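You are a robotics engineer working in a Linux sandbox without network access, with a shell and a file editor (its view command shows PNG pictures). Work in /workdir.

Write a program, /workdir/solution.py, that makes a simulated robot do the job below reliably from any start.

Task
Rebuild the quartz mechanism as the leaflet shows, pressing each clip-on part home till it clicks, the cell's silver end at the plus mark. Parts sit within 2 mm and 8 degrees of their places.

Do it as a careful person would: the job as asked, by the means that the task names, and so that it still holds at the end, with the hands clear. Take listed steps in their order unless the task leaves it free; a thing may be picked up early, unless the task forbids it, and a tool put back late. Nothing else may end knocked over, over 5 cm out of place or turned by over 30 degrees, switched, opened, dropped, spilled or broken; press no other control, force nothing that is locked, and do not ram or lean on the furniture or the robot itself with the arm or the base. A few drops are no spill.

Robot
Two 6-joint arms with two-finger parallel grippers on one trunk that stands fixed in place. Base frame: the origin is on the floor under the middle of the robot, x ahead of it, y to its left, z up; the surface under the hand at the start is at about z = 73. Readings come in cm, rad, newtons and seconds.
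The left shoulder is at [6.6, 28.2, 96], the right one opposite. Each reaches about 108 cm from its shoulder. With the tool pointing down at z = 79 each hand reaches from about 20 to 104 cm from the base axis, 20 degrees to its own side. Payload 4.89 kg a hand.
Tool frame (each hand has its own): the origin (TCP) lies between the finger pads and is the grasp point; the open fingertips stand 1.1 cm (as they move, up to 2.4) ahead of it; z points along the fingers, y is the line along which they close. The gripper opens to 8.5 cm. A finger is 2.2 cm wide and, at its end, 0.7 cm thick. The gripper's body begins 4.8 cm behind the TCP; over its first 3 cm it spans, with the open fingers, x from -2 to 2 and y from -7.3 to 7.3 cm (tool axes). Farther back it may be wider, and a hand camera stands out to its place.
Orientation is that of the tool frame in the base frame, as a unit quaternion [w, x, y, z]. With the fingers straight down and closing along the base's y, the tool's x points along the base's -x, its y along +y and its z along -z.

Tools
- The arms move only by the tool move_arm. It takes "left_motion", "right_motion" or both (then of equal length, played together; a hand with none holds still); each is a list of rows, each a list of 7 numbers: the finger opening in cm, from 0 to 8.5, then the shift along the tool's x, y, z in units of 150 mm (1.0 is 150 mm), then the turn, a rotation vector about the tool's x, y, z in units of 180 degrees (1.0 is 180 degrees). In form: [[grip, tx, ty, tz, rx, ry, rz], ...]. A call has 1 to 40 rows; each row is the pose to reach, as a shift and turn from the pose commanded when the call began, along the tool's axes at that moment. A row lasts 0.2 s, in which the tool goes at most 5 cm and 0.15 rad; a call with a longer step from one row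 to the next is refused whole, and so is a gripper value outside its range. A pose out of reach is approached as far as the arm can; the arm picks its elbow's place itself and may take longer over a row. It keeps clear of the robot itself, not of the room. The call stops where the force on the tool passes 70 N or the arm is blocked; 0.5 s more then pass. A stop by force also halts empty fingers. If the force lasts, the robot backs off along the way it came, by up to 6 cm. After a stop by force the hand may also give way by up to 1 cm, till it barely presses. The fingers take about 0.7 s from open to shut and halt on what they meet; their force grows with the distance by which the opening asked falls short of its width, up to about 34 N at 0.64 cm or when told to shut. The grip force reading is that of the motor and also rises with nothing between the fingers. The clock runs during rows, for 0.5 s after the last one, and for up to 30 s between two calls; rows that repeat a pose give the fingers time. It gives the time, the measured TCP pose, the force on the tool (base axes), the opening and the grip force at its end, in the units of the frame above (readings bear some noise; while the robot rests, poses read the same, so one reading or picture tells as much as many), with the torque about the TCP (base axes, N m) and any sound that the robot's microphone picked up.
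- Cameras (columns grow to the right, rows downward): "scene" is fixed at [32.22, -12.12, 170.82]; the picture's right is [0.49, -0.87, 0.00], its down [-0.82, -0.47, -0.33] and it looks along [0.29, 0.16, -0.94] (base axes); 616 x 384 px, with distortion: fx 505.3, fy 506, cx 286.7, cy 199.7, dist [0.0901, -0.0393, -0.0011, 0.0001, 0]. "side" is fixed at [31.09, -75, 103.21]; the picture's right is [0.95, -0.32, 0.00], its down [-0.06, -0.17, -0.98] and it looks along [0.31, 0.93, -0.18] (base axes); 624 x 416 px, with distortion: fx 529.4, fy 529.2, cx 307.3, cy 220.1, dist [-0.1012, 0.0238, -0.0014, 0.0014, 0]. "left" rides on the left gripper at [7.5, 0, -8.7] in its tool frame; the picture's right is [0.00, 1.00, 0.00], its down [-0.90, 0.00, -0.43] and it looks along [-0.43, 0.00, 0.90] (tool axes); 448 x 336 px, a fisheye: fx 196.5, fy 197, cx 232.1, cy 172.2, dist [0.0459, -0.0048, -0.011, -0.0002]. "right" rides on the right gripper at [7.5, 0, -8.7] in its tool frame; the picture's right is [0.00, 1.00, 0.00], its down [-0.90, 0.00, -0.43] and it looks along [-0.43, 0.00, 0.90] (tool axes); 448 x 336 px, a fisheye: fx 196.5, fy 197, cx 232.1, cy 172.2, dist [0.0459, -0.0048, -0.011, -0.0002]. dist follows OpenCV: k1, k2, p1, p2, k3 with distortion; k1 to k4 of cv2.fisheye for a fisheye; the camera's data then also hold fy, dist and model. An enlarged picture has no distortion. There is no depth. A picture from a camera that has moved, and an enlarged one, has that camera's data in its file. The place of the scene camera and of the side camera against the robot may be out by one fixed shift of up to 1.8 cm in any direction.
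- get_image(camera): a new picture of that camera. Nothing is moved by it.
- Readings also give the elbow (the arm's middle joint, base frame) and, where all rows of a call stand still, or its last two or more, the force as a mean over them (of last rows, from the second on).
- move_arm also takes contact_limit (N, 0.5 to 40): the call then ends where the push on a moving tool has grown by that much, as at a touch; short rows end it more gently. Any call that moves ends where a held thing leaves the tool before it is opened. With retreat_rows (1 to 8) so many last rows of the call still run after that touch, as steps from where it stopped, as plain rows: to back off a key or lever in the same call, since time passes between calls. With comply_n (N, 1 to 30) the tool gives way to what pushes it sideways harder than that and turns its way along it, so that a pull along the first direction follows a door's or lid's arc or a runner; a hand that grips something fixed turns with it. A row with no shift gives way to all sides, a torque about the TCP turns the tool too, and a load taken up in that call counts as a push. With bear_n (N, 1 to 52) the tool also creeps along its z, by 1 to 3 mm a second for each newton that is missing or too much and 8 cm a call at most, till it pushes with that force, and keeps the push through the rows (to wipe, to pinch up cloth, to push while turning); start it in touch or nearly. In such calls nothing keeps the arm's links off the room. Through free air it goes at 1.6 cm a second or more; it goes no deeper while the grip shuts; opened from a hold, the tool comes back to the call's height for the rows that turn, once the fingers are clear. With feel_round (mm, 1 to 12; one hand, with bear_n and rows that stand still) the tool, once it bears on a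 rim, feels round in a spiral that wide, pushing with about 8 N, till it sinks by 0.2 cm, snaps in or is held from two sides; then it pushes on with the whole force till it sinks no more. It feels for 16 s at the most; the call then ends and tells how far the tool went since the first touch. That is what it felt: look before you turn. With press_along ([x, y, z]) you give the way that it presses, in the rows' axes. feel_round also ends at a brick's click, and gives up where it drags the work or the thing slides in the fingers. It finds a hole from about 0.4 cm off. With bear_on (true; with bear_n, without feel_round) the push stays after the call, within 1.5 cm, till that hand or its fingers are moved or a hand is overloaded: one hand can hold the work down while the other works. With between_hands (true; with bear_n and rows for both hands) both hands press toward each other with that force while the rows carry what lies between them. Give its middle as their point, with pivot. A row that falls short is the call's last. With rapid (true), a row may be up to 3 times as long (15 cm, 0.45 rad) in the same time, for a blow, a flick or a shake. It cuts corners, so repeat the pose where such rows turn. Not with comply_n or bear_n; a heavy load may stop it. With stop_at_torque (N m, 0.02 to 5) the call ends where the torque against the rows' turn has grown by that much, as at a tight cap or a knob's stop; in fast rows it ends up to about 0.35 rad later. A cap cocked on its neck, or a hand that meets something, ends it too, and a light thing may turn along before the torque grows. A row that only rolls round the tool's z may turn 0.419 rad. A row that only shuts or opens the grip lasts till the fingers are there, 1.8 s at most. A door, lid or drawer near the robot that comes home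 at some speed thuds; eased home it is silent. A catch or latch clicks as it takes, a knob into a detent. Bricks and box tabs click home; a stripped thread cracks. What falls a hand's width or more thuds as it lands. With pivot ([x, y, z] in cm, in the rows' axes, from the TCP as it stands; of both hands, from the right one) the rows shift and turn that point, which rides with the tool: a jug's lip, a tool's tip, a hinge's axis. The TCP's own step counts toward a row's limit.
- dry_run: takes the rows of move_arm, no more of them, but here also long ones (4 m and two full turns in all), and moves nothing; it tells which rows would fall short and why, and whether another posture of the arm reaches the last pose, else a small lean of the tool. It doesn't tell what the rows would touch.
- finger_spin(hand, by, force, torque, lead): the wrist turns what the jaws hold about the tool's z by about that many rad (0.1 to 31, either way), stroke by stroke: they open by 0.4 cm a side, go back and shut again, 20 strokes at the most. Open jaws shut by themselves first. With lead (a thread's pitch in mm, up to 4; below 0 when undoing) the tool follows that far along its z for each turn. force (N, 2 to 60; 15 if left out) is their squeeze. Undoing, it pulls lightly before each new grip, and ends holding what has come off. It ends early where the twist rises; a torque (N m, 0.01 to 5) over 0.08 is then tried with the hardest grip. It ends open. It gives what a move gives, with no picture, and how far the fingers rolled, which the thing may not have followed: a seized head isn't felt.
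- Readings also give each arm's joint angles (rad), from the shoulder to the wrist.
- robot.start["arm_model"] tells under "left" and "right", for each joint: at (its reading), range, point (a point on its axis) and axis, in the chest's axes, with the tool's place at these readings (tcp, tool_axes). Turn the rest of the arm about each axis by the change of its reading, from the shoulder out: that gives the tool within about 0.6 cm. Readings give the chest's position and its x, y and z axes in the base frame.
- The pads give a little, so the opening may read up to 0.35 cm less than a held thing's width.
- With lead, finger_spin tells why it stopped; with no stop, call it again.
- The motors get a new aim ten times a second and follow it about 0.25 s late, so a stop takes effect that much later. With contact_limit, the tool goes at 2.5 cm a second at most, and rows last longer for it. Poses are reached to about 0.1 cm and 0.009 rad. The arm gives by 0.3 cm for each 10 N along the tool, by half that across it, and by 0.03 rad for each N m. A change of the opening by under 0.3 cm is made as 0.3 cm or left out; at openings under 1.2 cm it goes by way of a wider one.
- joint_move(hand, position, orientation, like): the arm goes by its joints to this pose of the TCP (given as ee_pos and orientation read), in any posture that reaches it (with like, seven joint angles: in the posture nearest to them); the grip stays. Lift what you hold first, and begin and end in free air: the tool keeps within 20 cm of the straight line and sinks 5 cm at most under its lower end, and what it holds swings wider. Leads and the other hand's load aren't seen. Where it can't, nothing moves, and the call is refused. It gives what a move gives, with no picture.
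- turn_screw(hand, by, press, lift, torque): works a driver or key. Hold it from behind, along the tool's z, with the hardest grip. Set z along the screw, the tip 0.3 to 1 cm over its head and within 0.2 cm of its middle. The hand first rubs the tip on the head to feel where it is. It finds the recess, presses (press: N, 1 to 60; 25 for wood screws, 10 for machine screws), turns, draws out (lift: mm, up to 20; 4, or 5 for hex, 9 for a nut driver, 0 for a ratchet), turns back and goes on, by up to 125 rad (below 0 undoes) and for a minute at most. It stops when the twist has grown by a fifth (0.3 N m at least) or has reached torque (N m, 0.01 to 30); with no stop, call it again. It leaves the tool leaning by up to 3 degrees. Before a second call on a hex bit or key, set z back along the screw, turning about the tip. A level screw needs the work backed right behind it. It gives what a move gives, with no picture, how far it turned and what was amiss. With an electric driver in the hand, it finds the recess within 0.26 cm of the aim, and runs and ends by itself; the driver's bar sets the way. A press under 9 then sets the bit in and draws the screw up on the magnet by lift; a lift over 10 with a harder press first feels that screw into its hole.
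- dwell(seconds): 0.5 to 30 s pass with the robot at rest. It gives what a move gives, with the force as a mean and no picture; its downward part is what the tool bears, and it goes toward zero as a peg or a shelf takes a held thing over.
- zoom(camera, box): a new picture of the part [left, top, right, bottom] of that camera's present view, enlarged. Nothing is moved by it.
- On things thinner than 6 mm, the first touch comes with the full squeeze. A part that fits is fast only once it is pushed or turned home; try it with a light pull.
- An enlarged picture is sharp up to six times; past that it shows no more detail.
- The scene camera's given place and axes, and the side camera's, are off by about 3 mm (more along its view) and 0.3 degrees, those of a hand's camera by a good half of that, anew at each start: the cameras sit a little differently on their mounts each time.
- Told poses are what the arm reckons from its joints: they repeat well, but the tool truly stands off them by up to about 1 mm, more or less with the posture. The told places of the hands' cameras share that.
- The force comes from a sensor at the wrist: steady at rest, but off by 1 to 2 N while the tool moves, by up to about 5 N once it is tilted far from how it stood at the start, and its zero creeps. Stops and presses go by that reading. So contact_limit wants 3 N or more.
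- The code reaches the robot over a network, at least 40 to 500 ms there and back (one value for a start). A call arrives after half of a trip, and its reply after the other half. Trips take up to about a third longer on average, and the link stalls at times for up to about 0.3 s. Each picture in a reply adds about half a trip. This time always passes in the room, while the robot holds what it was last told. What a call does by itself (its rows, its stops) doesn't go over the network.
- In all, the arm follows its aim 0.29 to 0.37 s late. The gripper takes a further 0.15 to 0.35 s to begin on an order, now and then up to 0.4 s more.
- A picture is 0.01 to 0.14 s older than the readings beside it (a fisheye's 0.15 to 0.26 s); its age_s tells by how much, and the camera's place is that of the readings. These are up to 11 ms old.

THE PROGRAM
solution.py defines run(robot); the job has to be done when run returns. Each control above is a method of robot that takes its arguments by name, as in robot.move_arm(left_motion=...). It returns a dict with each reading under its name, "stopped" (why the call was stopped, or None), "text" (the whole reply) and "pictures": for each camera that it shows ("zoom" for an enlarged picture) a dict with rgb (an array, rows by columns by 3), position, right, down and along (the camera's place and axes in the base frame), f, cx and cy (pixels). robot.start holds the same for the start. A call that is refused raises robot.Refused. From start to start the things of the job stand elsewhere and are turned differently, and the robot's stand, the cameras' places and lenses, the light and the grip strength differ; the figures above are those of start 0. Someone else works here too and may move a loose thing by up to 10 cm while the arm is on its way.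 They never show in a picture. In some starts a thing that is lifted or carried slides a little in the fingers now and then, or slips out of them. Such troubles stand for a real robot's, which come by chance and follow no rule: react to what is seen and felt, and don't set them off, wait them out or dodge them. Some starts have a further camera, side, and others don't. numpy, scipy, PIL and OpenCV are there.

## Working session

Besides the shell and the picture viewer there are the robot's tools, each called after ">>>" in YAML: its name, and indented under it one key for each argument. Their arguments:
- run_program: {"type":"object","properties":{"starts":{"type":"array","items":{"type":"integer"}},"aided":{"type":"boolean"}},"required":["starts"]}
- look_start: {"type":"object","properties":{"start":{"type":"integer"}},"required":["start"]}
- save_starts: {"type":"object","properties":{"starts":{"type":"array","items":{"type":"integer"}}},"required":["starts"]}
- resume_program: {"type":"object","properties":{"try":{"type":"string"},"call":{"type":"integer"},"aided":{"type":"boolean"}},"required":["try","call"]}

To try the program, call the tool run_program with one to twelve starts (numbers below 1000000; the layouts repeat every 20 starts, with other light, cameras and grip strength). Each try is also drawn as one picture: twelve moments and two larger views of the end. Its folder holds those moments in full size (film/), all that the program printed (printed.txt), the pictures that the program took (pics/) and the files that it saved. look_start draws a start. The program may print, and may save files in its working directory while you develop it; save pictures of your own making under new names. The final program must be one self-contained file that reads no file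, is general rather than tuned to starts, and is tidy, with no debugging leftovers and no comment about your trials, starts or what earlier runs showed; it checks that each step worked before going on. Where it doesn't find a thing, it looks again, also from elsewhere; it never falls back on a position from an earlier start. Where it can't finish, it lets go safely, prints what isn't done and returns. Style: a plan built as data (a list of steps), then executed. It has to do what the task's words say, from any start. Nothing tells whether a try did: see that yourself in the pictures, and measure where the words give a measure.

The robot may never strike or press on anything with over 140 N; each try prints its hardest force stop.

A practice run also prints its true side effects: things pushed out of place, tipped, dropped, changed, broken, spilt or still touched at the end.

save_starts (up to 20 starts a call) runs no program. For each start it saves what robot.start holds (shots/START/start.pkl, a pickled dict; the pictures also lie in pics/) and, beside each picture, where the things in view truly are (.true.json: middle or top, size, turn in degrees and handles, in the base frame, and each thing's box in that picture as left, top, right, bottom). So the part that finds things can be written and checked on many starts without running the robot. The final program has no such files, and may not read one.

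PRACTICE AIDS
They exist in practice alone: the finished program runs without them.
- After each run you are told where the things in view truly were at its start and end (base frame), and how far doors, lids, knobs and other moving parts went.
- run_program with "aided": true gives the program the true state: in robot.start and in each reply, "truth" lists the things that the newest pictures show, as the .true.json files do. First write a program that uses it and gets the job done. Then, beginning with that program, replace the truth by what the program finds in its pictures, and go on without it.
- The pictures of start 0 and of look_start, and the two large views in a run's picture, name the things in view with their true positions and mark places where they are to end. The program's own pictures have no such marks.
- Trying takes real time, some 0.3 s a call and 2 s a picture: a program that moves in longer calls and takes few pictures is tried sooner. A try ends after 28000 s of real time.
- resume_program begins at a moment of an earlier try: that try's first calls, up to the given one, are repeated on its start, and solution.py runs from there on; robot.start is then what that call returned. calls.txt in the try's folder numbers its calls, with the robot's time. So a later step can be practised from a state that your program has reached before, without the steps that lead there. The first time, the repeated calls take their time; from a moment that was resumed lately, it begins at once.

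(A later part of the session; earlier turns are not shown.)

```bash
cd /workdir && cat src/e_parts.py src/i_plan.py src/d_hand.py
```

```text
# ---------------------------------------------------------------- how each part is held and seated

def tips(x, y, z, heading, pitch=0.0, roll=0.0):
    """A place for the point between the fingertips; heading is the camera's side, in degrees."""
    return pose(x, y, z, np.radians(heading)) @ twist(turn=np.radians([roll, pitch, 0]))


def hand_at(fingertips, gap):
    return fingertips @ pose(z=tip_depth(gap))


# seat: its place in the housing. grip: the fingertips in its own frame. width: between the pads.
# entry: how far over its seat it first meets its pins or slot. teeth: how many a round part has.
# push: where shut fingers can press it. clips: whether it clicks home. drop: how far over its seat
# it is let go. hang: how it turns between the pads. backed: the housing has to be held against it.
Part = namedtuple("Part", "seat grip width entry teeth push clips drop hang backed",
                  defaults=(None, None, False, 0.03, np.eye(4), False))


def gear(name, heading, teeth, hub):
    """A gear is held low on its hub, and let go before the fingers meet its neighbours."""
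    x, y, z = ARBORS[name]
    entry = (3.4 if name == "green gear" else 1.8) - z
    return Part(pose(x, y, z), tips(0, 0, hub, heading), 0.56, entry, teeth, drop=1.4 - z - hub)


def contact(side):
    return Part(pose(side * 2.692, 3.351), tips(0, 0.3, 1.36, -90), 0.128, 0.485, clips=True,
                push=tips(side * 0.33, 0, 1.8, -90), hang=about((0, 0, 1.55), (0, -side * 0.085, 0)))


PARTS = {
    "stator plate": Part(pose(-3.9, -1.475), tips(0, 1.2, 0.195, -90, 25), 0.96, 0.81, drop=0.62),
    "rotor": gear("rotor", -50, 0, 0.68),
    "copper coil": Part(pose(-3.9, -1.475, 0.145), tips(0, 0.6, 0.45, -90), 1.0, 0.67),
    "circuit card": Part(pose(-0.7, 0.661), tips(2.15, 0, 0.85, 180), 0.166, 0.485, clips=True,
                         push=tips(0, 0.4, 1.85, 180)),
    "white gear": gear("white gear", -128, 40, 0.55),
    "yellow gear": gear("yellow gear", -52, 46, 0.55),
    "blue gear": gear("blue gear", -58, 43, 0.52),
    "green gear": gear("green gear", -160, 26, 0.28),
    "red gear": gear("red gear", -60, 49, 0.28),
    "bridge plate": Part(pose(*BRIDGE_MIDDLE, 1.935), tips(0.6, -1.2, -0.4, -90), 7.6, 0.43, clips=True,
                         push=tips(0.4, -0.2, 0.296, -90)),
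    "silver contact": contact(-1),
    "gold contact": contact(1),
    "smoky cover": Part(pose(0, -1.8, RIM), tips(0, 0, 0.7, 0), 5.88, 0.71, clips=True, push=tips(0, 0, 2.1, -90)),
    "hanger plate": Part(pose(0, 5.397), tips(0, 0.8, -0.55, -90), 3.0, 0.6, clips=True, backed=True,
                         push=tips(0, 1.05, 0.135, -90)),
    "setting wheel": Part(pose(2.9, -0.337, 2.62), tips(0, 0, 0.2, -90), 1.5, 0.78, teeth=0, clips=True,
                          push=tips(0, 0, 1.13, -90)),
    "red cell": Part(pose(0, 3.351, 0.6), tips(0, 0, 0.2, 0), 1.44, 0.9, clips=True, push=tips(0, 0, 1.44, -90)),
}
LOOSE = ["red cell", "yellow gear", "white gear", "setting wheel", "rotor", "smoky cover"]


def phases(name, T):
    """The pose, turned through the ways in which a gear's teeth may stand."""
    teeth = PARTS[name].teeth
    return [T @ pose(yaw=2 * np.pi * k / 5 / teeth) for k in range(5)] if teeth else [T]
# ---------------------------------------------------------------- the plan

Step = namedtuple("Step", "action subject")
ATTEMPTS = 5


def make_plan():
    """The steps in order. After trouble, work goes back to the first step with the same subject."""
    plan = [Step("check_cameras", "cameras"), Step("survey", "bench"), Step("locate_housing", "bench")]
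    for name, part in PARTS.items():
        actions = [("take", True), ("examine", True), ("line_up", True), ("insert", True), ("back_up", part.backed),
                   ("press_held", part.clips), ("release", True), ("press_home", part.clips),
                   ("stand_back", part.backed), ("inspect", True)]
        plan += [Step(action, name) for action, needed in actions if needed]
    return plan + [Step("clear_hands", "hands")]


def run(robot):
    shop, plan, failures = Workshop(robot), make_plan(), Counter()

    def attempt(action, subject):
        try:
            getattr(shop, action)(subject)
            return True
        except (Trouble, robot.Refused) as trouble:
            print(f"{action} ({subject}): {trouble}")
            return False

    index = 0
    while index < len(plan):
        action, subject = plan[index]
        if attempt(action, subject):
            index += 1
            continue
        failures[subject] += 1
        attempt("recover", subject)
        if failures[subject] == ATTEMPTS:
            attempt("put_back", subject)
            attempt("clear_hands", subject)
            break
        index = [step.subject for step in plan].index(subject)
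    left = [name for name in PARTS if name not in shop.scene.placed]
    print("Not fitted: " + ", ".join(left) if left else "The mechanism is rebuilt.")
# ---------------------------------------------------------------- one arm and its camera

class Trouble(Exception):
    """A step that did not work out."""


def camera_pose(picture):
    axes = np.column_stack([picture["right"], picture["down"], picture["along"]])
    return twist(picture["position"], Rotation.from_matrix(axes).as_rotvec())


class Hand:
    """Poses are those of the upright hand frame: `at` as measured, `aim` as commanded."""

    def __init__(self, robot, side):
        self.robot, self.side, self.sign = robot, side, 1 if side == "left" else -1
        self.grip, self.idle, self.clicked = 8.5, np.zeros(3), False
        self.read(robot.start)
        self.aim = self.at
        self.lens = robot.start["pictures"][side]
        self.mount = inv(self.at) @ camera_pose(self.lens)
        self.pivot = np.array(robot.start["arm_model"][side]["point"][0][:2])

    def read(self, reply):
        w, x, y, z = reply[self.side + "_orientation"]
        self.at = twist(reply[self.side + "_ee_pos"], Rotation.from_quat([x, y, z, w]).as_rotvec()) @ UPRIGHT
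        self.gap = max(reply[self.side + "_finger_gap"], 0.0)
        self.force = np.array(reply.get(self.side + "_mean force", reply[self.side + "_contact_force"])) - self.idle

    def send(self, poses, **options):
        """One call through these poses. Tells why it was stopped, if it was."""
        steps = [untwist(UPRIGHT @ inv(self.aim) @ T @ UPRIGHT) for T in poses]
        rows = [[float(v) for v in (self.grip, *step[:3] / 15, *step[3:] / np.pi)] for step in steps]
        reply = self.robot.move_arm(**{self.side + "_motion": rows}, **options)
        self.read(reply)
        for sound in re.findall("snap|click|pop", "".join(re.findall("(?m)^heard.*", reply["text"].lower()))):
            self.clicked = sound != "pop"
        self.aim = self.at if reply["stopped"] else poses[-1]
        return reply["stopped"]

    def twist_of(self, T):
        """The wrist's turn at a pose, from the middle of its range."""
        way = T[:2, 3] - self.pivot
        pan = np.arctan2(way[1], way[0]) + self.sign * np.arcsin(min(13.8 / norm(way), 1))
        return wrap(yaw_of(T) - pan - np.pi)

    def line(self, start, end, step=4.5):
        """Poses along a straight line; the wrist turns through the middle of its range."""
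        turn = wrap(yaw_of(end) - yaw_of(start))
        if abs(turn) > 0.3 or norm(end[:3, 3] - start[:3, 3]) > 6:
            turn += 2 * np.pi * np.round((self.twist_of(end) - self.twist_of(start) - turn) / (2 * np.pi))
        shift = end[:3, 3] - start[:3, 3]
        lean = untwist(inv(start) @ pose(yaw=-turn) @ end)[3:]
        count = int(np.ceil(max(norm(shift) / step, (abs(turn) + norm(lean)) / 0.145, 1)))
        poses = []
        for share in np.arange(1, count + 1) / count:
            T = pose(yaw=share * turn) @ start @ twist(turn=share * lean)
            T[:3, 3] = start[:3, 3] + share * shift
            poses.append(T)
        return poses

    def go(self, *stations, grip=None, step=4.5, rest=0):
        """Through free air by way of these poses. At a rest the readings are taken as the truth."""
        self.grip = self.grip if grip is None else grip
        poses = [self.aim]
        for T in stations:
            poses += self.line(poses[-1], T, step) if not np.allclose(T, poses[-1]) else []
        poses = (poses[1:] or poses) + poses[-1:] * rest
        while poses:
            turned = [norm(untwist(inv(self.aim) @ T)[3:]) > 2.8 for T in poses[:40]] + [True]
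            batch, poses = poses[:turned.index(True)], poses[turned.index(True):]
            stopped = self.send(batch)
            if stopped or norm(self.at[:3, 3] - batch[-1][:3, 3]) > 0.8:
                self.aim = self.at
                raise Trouble(stopped or f"the {self.side} arm fell short")
        if rest:
            miss = untwist(inv(self.aim) @ self.at)
            trust = 1.0 if norm(miss[:3]) > 0.17 else 0.5
            self.aim = self.aim @ twist(trust * miss[:3], trust * miss[3:])
            self.idle, self.force = self.idle + self.force, np.zeros(3)

    def settle(self, T, within=0.08, **options):
        """To a pose in free air, once more if the arm comes to rest too far from it."""
        for _ in range(3):
            self.go(T, rest=2, **options)
            if norm(self.at[:3, 3] - T[:3, 3]) <= within:
                return

    def lower(self, T, limit=4.0):
        """Slowly to a pose, or till it touches. Tells whether it did."""
        return self.send(self.line(self.aim, T, 0.45), contact_limit=limit)

    def rise(self, height, rest=0):
        """Straight up, slowly at first."""
        slowly = self.line(self.aim, pose(z=0.6) @ self.aim, 0.3)
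        self.go(*slowly, pose(z=height) @ self.aim, step=2.0, rest=rest)

    def press(self, force):
        """Down in small steps till a click, or till the push reaches this force. Then it eases off."""
        start = self.at[2, 3]
        for _ in range(int(force / 5) + 3):
            if self.clicked or self.force[2] > force or self.at[2, 3] < start - 0.6:
                break
            if self.send([twist((*(0.012 * self.force[:2]), -0.25)) @ self.aim] * 3):
                break
        self.send(self.line(self.aim, twist(self.at[:3, 3] - self.aim[:3, 3] + (0, 0, 0.02)) @ self.aim) * 2)

    def fingers(self, grip):
        self.grip = grip
        self.send([self.aim] * 2)

    def let_go(self):
        """Opens just enough to leave a thing where it is."""
        held = self.gap
        for more in (0.4, 0.7, 1.2):
            self.fingers(min(max(held + more, 0.25 + more), 8.5))
            if self.gap > held + 0.15:
                return
        raise Trouble(f"the {self.side} hand did not open")

    def holds(self, width):
        return self.grip == 0 and max(width - 0.36, 0.06) < self.gap < width + 0.16

    def pixels(self, points):
        """Where points in the base frame lie in the whole fisheye picture."""
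        seen, k = carry(inv(self.at @ self.mount), points), self.lens["dist"]
        off = norm(seen[..., :2], axis=-1, keepdims=True) + 1e-9
        angle = np.arctan2(off, seen[..., 2:])
        bent = angle * np.polyval([*k[::-1], 1], angle ** 2)
        return seen[..., :2] / off * bent * (self.lens["f"], self.lens["fy"]) + (self.lens["cx"], self.lens["cy"])

    def look(self, point, radius):
        """An enlarged picture of what lies within radius of the point."""
        size = np.array(self.lens["rgb"].shape[1::-1])
        distance = norm(np.asarray(point) - (self.at @ self.mount)[:3, 3])
        half = np.clip(self.lens["f"] * np.arctan(radius / distance), 30, 110)
        middle = np.clip(self.pixels(point), half, size - half)
        reply = self.robot.zoom(camera=self.side, box=[float(v) for v in (*middle - half, *middle + half)])
        view = View(reply["pictures"]["zoom"], self.at @ self.mount, [(finger_shape(self.gap), self.at)])
        view.finger_row = view.project(carry(self.at, (PAD_HALF + 0.1, 0, -0.1 - tip_depth(self.gap))))[1]
        return view

    def calibrate(self):
        """Finds the camera's true place on its mount from the pads it sees. Tells whether it did."""
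        view = self.look(carry(self.at, (0, 0, -0.8)), 2.3)
        view.shades = []
        way = unit(self.at[:3, 3] - view.eye)
        starts = [twist(far * way) @ self.at for far in np.arange(-1.2, 1.3, 0.2)]
        fits = [fit(pad_lines(self.gap + error), start.pose, [view], [0.5] * 3 + [0.003] * 3,
                    reaches=(8, 6, 4, 3, 2, 2), prior=self.at)
                for start in search(pad_lines(self.gap), starts, view, 1.2, slack=2)[:2]
                for error in np.arange(-0.08, 0.085, 0.01)]
        enough = max(best_of(fits).support - 0.03, 0.85)
        offsets = [untwist(inv(self.at) @ found.pose) for found in fits if found.support > enough]
        if offsets:
            self.mount = inv(twist(*np.mean(offsets, axis=0).reshape(2, 3))) @ self.mount
        return bool(offsets)
```

```bash
cd /workdir && cat src/g_seeing.py src/f_finding.py
```

```text
# ---------------------------------------------------------------- where everything is

SEEN, SURE = 0.4, 0.55


def hole_contrast(view, cover):
    """How much the place of the cover's hole differs, all round, from the plastic beside it."""
    rings = np.array([[ring_edge(*COVER_HOLE, r, 2.05, r * np.pi / 8)[:, :3] for r in radii]
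                      for radii in ((0.08, 0.14, 0.2), (0.39, 0.45, 0.51))])
    contrasts = []
    for shift in product((-0.08, 0, 0.08), (-0.08, 0, 0.08), [0]):
        inner, outer = (np.log(view.sample(pixels).mean(axis=0) + 4)
                        for pixels in view.project(carry(cover, rings + shift)))
        contrasts.append(np.percentile(norm(inner - outer, axis=1), 30))
    return max(contrasts)


class Scene:
    """The poses of the things, and the ways to measure them in pictures."""

    def __init__(self):
        self.where, self.placed, self.in_vain = {}, [], []
        self.board_of = {name: board for board, names in BOARDS.items() for name in names}

    def seat(self, name):
        return self.where["housing"] @ PARTS[name].seat

    def middle(self, name):
        return carry(self.where[name], (0, 0, 0.6))

    def built(self):
        """What stands in the housing and may hide something."""
        return [(SHAPES[name], self.seat(name)) for name in self.placed if name != "smoky cover"]

    def obstacles(self, *left_out):
        """Points on all that stands on the bench."""
        return np.vstack([cloud(SHAPES[name], T) for name, T in self.where.items()
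                          if name not in (*left_out, "leaflet")])

    def leaflet(self):
        return cloud(SHAPES["leaflet"], self.where["leaflet"], 0.8)

    def set_board(self, board, T):
        self.where[board] = T
        for name, home in self.board_of.items():
            if home == board:
                self.where[name] = T @ pose(*BOARDS[board][name])

    def read_plan(self, plan):
        """Finds all that is still to be fitted. Gives the names of what it does not find."""
        for name in ("housing", "leaflet"):
            if name not in self.where:
                found = plan.find(MARKS[name])[0]
                if found.support < 0.35:
                    return [name]
                height = TABLE + FLOOR_HEIGHT * (name == "housing")
                self.where[name] = pose(*found.pose[:2, 3], height, yaw_of(found.pose))
        plan.keep_to(BENCH, self.where["housing"])
        plan.erase([JIG[0].outline, oblong(-1.5, 1.5, 4, 7.9 if "hanger plate" in self.placed else 5.9)],
                   self.where["housing"])
        plan.erase([oblong(-25, 25, 0, 40)], self.where["leaflet"])
        missing = []
        for board in BOARDS:
            names = [name for name, home in self.board_of.items() if home == board]
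            mark = board_mark(board, names)
            if mark.patches:
                found = plan.find(mark)[0]
                if found.support > 0.3:
                    self.set_board(board, found.pose)
                elif board not in self.where:
                    missing.append(board)
                    continue
            slots = [SLOTS[name][0].outline + BOARDS[board][name][:2] for name in names if name in SLOTS]
            plan.erase([outline for _, outline in mark.patches] + slots, self.where[board])
        for name in dict.fromkeys([*LOOSE, *PARTS]):
            if name not in self.placed and name not in self.board_of:
                found = self.likeliest(name, plan)
                if found.support < 0.12:
                    missing.append(name)
                    self.where.pop(name, None)
                else:
                    self.where[name] = found.pose
                    plan.erase([outline for _, outline in MARKS[name].patches], found.pose)
        return missing

    def likeliest(self, name, plan):
        """Where a loose part matches best by tint and by outline; places tried in vain count less."""
        found = [Fit(None, 0.0)]
        for T, score in plan.find(MARKS[name], 4) if name in MARKS else []:
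            if score > 0.2:
                score *= plan.likeness(SHAPES[name], T) * 0.7 ** self.times_in_vain(name, T[:2, 3])
                found.append(Fit(T, score))
        return best_of(found)

    def doubt(self, name):
        """A part was not found where it was thought to be."""
        at = self.where[name][:2, 3]
        if name in MARKS and self.times_in_vain(name, at):
            self.board_of.pop(name, None)
        self.in_vain.append((name, at))

    def times_in_vain(self, name, at):
        return sum(other == name and norm(place - at) < 1.5 for other, place in self.in_vain)

    def rests(self, name):
        """The ways in which a part may lie about where it was last seen."""
        T = self.where[name]
        if name in self.board_of or T[2, 3] > TABLE and self.inside("housing", T, 0, JIG[1]):
            return [T]
        T, edge, heights = pose(*T[:2, 3], TABLE, yaw_of(T)), 2.8 if name == "red cell" else 1.2, {0.0}
        for other in (*BOARDS, "smoky cover"):
            if other in self.where and other not in (name, *self.placed) and self.inside(other, T, edge):
                feet = [self.where[other]] if other in BOARDS else self.rests(other)
                heights |= {foot[2, 3] - TABLE + SHAPES[other][0].z1 for foot in feet}
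                heights -= {0.0} if self.inside(other, T, -edge) else set()
        for board, places in BOARDS.items():
            if name in places and norm(carry(self.where[board], places[name])[:2] - T[:2, 3]) < 1.5:
                heights.add(places[name][2])
        rests = [pose(z=height) @ T for height in heights]
        if name == "red cell" and len(heights) > 1:
            rests += [T @ twist((0, 0, 0.55), (0, lean, 0)) for lean in (-0.22, 0.22)]
        return rests

    def inside(self, other, T, margin, block=None):
        half = (block or SHAPES[other][0]).outline.max(axis=0)
        return (np.abs(carry(inv(self.where[other]), T[:3, 3])[:2]) < half + margin).all()

    def measure(self, name, view):
        """Measures a part where it waits. Tells whether it is there."""
        shape, before = SHAPES[name], self.where[name]
        if name in SLOTS:
            found = self.measure_in_slot(name, view)
        else:
            play = [0.3, 0.3, 0.06, 0.002, 0.03 if name == "red cell" else 0.002, 0.1]
            for radius, widest in ((1.0, 8), (2.5, 20)):
                turns = [0] if PARTS[name].teeth is not None else np.radians(range(-widest, widest + 1, 4))
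                starts = [P @ pose(yaw=turn) for T in self.rests(name) for P in phases(name, T) for turn in turns]
                found = best_of(fit(shape, start.pose, [view], play)
                                for start in search(shape, starts, view, radius)[:3])
                if found.support > SURE:
                    break
        if found.support < SURE:
            return False
        T = found.pose
        if name == "smoky cover":
            T = max((T, T @ pose(yaw=np.pi)), key=lambda P: hole_contrast(view, P))
        if name in self.board_of:
            board, turn = self.board_of[name], wrap(yaw_of(T) - yaw_of(before)) * (radius_of(name) > 1.8)
            self.set_board(board, pose(*T[:2, 3], 0, turn) @ pose(*-before[:2, 3]) @ self.where[board])
        self.where[name] = T
        return True

    def measure_in_slot(self, name, view):
        """A thin part leans in its slot. Gives the pose in which it would stand upright there."""
        plate, axis = SHAPES[name][0], np.array([1, 0, 0] if name == "circuit card" else [0, 1, 0])
        starts = [self.where[name] @ pose(yaw=turn) for turn in np.radians([-4, 0, 4])]
        shapes = [[*SLOTS[name], Turned(plate, about((0, 0, 0.33), axis * lean))] for lean in (-0.09, 0, 0.09)]
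        return best_of(fit(shape, search(shape, starts, view, 0.9)[0].pose, [view], [0.3, 0.3, 0.04, 0, 0, 0.05])
                       for shape in shapes)

    def measure_held(self, name, hand, held, view):
        """Fits a part in the hand's frame; it may have slid since it was last seen there."""
        shape, pads = SHAPES[name], hand.at @ pose(z=0.2 - tip_depth(hand.gap))
        roll, spin = 0.03 if "contact" in name else 0.003, 0.05 if PARTS[name].teeth else 0.01
        starts = [hand.at @ held]
        if PARTS[name].teeth is not None:
            starts = [search(shape, phases(name, starts[0]), view, 0.25)[0].pose]
        elif "contact" in name:
            starts = [starts[0] @ about((0, 0, 1.55), (0, turn, 0)) for turn in (-0.08, -0.04, 0, 0.04, 0.08)]
        near = best_of(fit(shape, T, [view], [0.1, 0.05, 0.03, roll, 0.02, spin], frame=pads) for T in starts)
        swivels = name == "bridge plate"
        slides = product((0, -0.25, -0.5), (-12, -6, 0, 6, 12), (-8, -4, 0, 4, 8) if swivels else [0])
        starts = [P for down, pitch, turn in slides for P in phases(
            name, pads @ twist((0, 0, down), np.radians([0, pitch, turn])) @ inv(pads) @ near.pose)]
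        play = [0.3, 0.05, 0.3, 0.03 if swivels else roll, 0.15, 0.1 if swivels else spin]
        slid = best_of(fit(shape, start.pose, [view], play, prior=near.pose, frame=pads)
                       for start in search(shape, starts, view, 0.6)[:2])
        found = slid if slid.support > near.support + 0.15 else near
        return Fit(inv(hand.at) @ found.pose, found.support)

    def measure_housing(self, views, shades=()):
        """Measures the housing on its jig, looking farther if it is not where it was."""
        before, shades = self.where["housing"], [*self.built(), *shades]
        for radius, turns in ((0.35, [0]), (1.2, range(-8, 9, 2))):
            start = search(HOUSING, [before @ pose(yaw=np.radians(turn)) for turn in turns], views[0], radius, shades)
            found = fit(HOUSING, start[0].pose, views, [0.1, 0.1, 0.05, 0.002, 0.002, 0.01], shades,
                        reaches=(8, 6, 4, 3, 2, 2))
            if found.support > SEEN:
                self.where["housing"] = pose(*found.pose[:2, 3], TABLE + FLOOR_HEIGHT, yaw_of(found.pose))
                return pose(*found.pose[:3, 3], yaw_of(found.pose))
        raise Trouble("the housing is not to be seen")

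    def is_seated(self, name, view):
        shape, seat = SHAPES[name], self.seat(name)
        shades = [*self.built(), (HOUSING, self.where["housing"])]
        start = search(shape, phases(name, seat), view, 0.15, shades)[0].pose
        found = fit(shape, start, [view], [0.1, 0.1, 0.05, 0.01, 0.01, 0.05], shades)
        return found.support > SEEN - 0.1 and norm(found.pose[:3, 3] - seat[:3, 3]) < 0.3
# ---------------------------------------------------------------- finding things on the table

TABLE = 73.0
CELLS, CORNER, PLAN_SIZE = 6.0, np.array([24.0, -42.0]), (456, 564)
LAYERS = (0.15, 1.1, 2.1)

# Brightness, redness and blueness, as logarithms relative to the table's wood.
TINTS = {"wood": (0, 0, 0), "smoke": (-0.35, 0.05, 0), "white": (0.4, -0.2, 0.28), "dark": (-0.65, -0.18, 0.26),
         "yellow": (0.2, -0.09, -0.34), "blue": (0.1, -0.43, 0.56), "green": (-0.1, -0.55, -0.06),
         "red": (-0.1, 0.5, 0.25), "copper": (-0.45, 0.42, -0.38)}
TINT_SPREAD = np.array([0.13, 0.06, 0.06], np.float32)


def disc(r):
    return ring_edge(0, 0, r, 0, r / 3)[:, :2]


def oblong(x0, x1, y0, y1):
    return box(x0, x1, y0, y1, 0, 0).outline


# How things look from above: patches of tint, how high they lie over the thing's foot, and the
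# turns to try, in degrees.
Mark = namedtuple("Mark", "patches height turns")
ANY_TURN, FACING = range(0, 360, 10), range(-130, -49, 2)
MARKS = {
    "housing": Mark([("dark", oblong(-5, 5, -4.75, 4.8)), ("white", oblong(-7.2, -5.3, -5.3, 5.3)),
                     ("white", oblong(5.3, 7.2, -5.3, 5.3))], 0, FACING),
    "leaflet": Mark([("white", oblong(-21, 21, 0, 0.8)), ("wood", oblong(-21, 21, -2, -0.3)),
                     ("wood", oblong(-24, -21.3, 0, 1)), ("wood", oblong(21.3, 24, 0, 1))], 0.15, FACING),
    "stator plate": Mark([("white", SHAPES["stator plate"][0].outline)], 0.15, ANY_TURN),
    "copper coil": Mark([("copper", oblong(-0.45, 0.45, -1.05, 1.05))], 0.6, ANY_TURN[:18]),
    "bridge plate": Mark([("dark", SHAPES["bridge plate"][0].outline)], 0.25, ANY_TURN),
    "hanger plate": Mark([("white", SHAPES["hanger plate"][0].outline)], 0.15, ANY_TURN),
    "blue gear": Mark([("blue", disc(1.3))], 0.15, [0]),
    "red gear": Mark([("red", disc(1.5))], 0.15, [0]),
    "green gear": Mark([("green", disc(0.8))], 0.15, [0]),
    "red cell": Mark([("red", oblong(-2.42, 1.36, -0.7, 0.7)), ("white", oblong(1.4, 2.45, -0.6, 0.6))],
                     1.0, ANY_TURN),
    "yellow gear": Mark([("yellow", disc(1.4))], 0.15, [0]),
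    "white gear": Mark([("white", disc(1.2))], 0.15, [0]),
    "setting wheel": Mark([("dark", disc(0.78))], 1.0, [0]),
    "rotor": Mark([("dark", disc(0.38))], 1.0, [0]),
    "smoky cover": Mark([("smoke", oblong(-5.03, 5.03, -2.94, 2.94))], 1.5, range(0, 180, 6)),
}


BENCH = oblong(-70, 35, -24, 50)  # its top, from the jig that is fixed on it


def board_mark(board, names):
    """A board looks like the parts that are still on it."""
    patches = [(tint, outline + at[:2]) for name, at in BOARDS[board].items() if name in names and name in MARKS
               for tint, outline in MARKS[name].patches]
    return Mark(patches, 2.1, FACING)


def tint_shares(view):
    """How much each pixel looks like each tint; None if the view shows too little of the table."""
    r, g, b = np.log(view.smooth + 4).transpose(2, 0, 1)
    colour = np.dstack([(r + g + b) / 3, r - g, b - g])
    wood = (np.abs(colour[..., 1] - 0.24) < 0.15) & (np.abs(colour[..., 2] + 0.28) < 0.18)
    if wood.mean() < 0.1:
        return None
    wood &= colour[..., 0] > np.percentile(colour[wood, 0], 90) - 0.5
    colour -= np.median(colour[wood], axis=0)
    light, weight = (cv2.blur(np.float32(m), (201, 201)) for m in (colour[..., 0] * wood, wood))
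    colour[..., 0] -= light / (weight + 0.05)
    misfit = (((colour[:, :, None] - np.float32(list(TINTS.values()))) / TINT_SPREAD) ** 2).sum(axis=3)
    shares = np.exp((misfit.min(axis=2, keepdims=True) - misfit) / 2)
    return shares / shares.sum(axis=2, keepdims=True)


def stencil(outlines, size, origin):
    """The share of each cell of a plan that these outlines cover."""
    image = np.zeros(size, np.uint8)
    for outline in outlines:
        corners = np.round((outline * CELLS + origin)[:, ::-1] * 16).astype(np.int32)
        cv2.fillPoly(image, [corners], 255, cv2.LINE_8, 4)
    return np.float32(image / 255)


def mean_under(image, mask):
    return cv2.filter2D(image, -1, mask / mask.sum(), borderType=cv2.BORDER_CONSTANT).clip(0, 1)


class TablePlan:
    """The tints of the table as seen from above, at several heights; all views agree at the true one."""

    def __init__(self, views):
        cells = np.dstack(np.meshgrid(*map(np.arange, PLAN_SIZE), indexing="ij")) / CELLS + CORNER
        seen = [(view, shares) for view in views if (shares := tint_shares(view)) is not None]
        self.views, self.layers = views, []
        for height in LAYERS:
            points = np.dstack([cells, np.full(PLAN_SIZE, TABLE + height)])
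            total = np.zeros((*PLAN_SIZE, len(TINTS)), np.float32)
            for view, shares in seen:
                pixels = view.project(points)
                clear = view.inside(pixels) & (pixels[..., 1] < view.finger_row)
                column, row = np.round(pixels[clear]).astype(int).T
                total[clear] += view.f * shares[row, column]
            total /= total.sum(axis=2, keepdims=True) + 1e-6
            self.layers.append(dict(zip(TINTS, total.transpose(2, 0, 1).copy())))

    def scores(self, mark, turn):
        """How well the mark, turned so, fits at each place: (the height of its foot, scores) for each layer."""
        half = int(max(norm(outline, axis=1).max() for _, outline in mark.patches) * CELLS) + 8
        tints = [tint for tint, _ in mark.patches]
        masks = [stencil([outline @ pose(yaw=turn)[:2, :2].T], (2 * half + 1,) * 2, half)
                 for _, outline in mark.patches]
        near, far = (cv2.dilate(sum(masks), cv2.getStructuringElement(cv2.MORPH_ELLIPSE, (k, k))) > 0
                     for k in (3, 11))
        for height, layer in zip(LAYERS, self.layers):
            if height > mark.height - 0.5:
                score = np.mean([np.sqrt(mean_under(layer[tint], mask)) for tint, mask in zip(tints, masks)], 0) ** 2
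                if "wood" not in tints:
                    ground = layer["wood"] + layer["smoke"] * ("smoke" not in tints)
                    score *= mean_under(ground, np.float32(far & ~near))
                yield TABLE + max(round(height - mark.height), 0), score

    def find(self, mark, count=1):
        """The poses at which the mark fits best, each with a score from 0 to 1."""
        best, stance = np.zeros(PLAN_SIZE, np.float32), np.zeros((*PLAN_SIZE, 2))
        for turn in np.radians(mark.turns):
            for foot, score in self.scores(mark, turn):
                stance[score > best], best = (foot, turn), np.maximum(best, score)
        found = []
        for _ in range(count):
            cell = np.unravel_index(best.argmax(), PLAN_SIZE)
            found.append(Fit(pose(*(np.array(cell) / CELLS + CORNER), *stance[cell]), float(best[cell])))
            cv2.circle(best, (int(cell[1]), int(cell[0])), int(2 * CELLS), 0, -1)
        return found

    def likeness(self, shape, T):
        """How well the views bear out the edges of a shape that stands about there."""
        supports = []
        for view in self.views:
            pixel = view.project(carry(T, (0, 0, 0.5)))
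            if view.inside(pixel, 15) and pixel[1] < view.finger_row - 10:
                start = search(shape, [T], view, 0.7)[0].pose
                supports.append(fit(shape, start, [view], [0.3, 0.3, 0.05, 0, 0, 0.1], reaches=(3, 2, 2)).support)
        return np.mean(supports or [0.4])

    def region(self, outlines, T):
        return stencil([outline @ T[:2, :2].T + T[:2, 3] for outline in outlines], PLAN_SIZE, -CORNER * CELLS)

    def keep_to(self, outline, T):
        """Forgets all that lies outside an outline."""
        inside = self.region([outline], T)
        for layer in self.layers:
            for image in layer.values():
                image *= inside

    def erase(self, outlines, T):
        """Makes what has been accounted for look like bare wood."""
        gone = cv2.dilate(self.region(outlines, T), np.ones((7, 7))) > 0
        for layer in self.layers:
            for tint, image in layer.items():
                image[gone] = tint == "wood"
```

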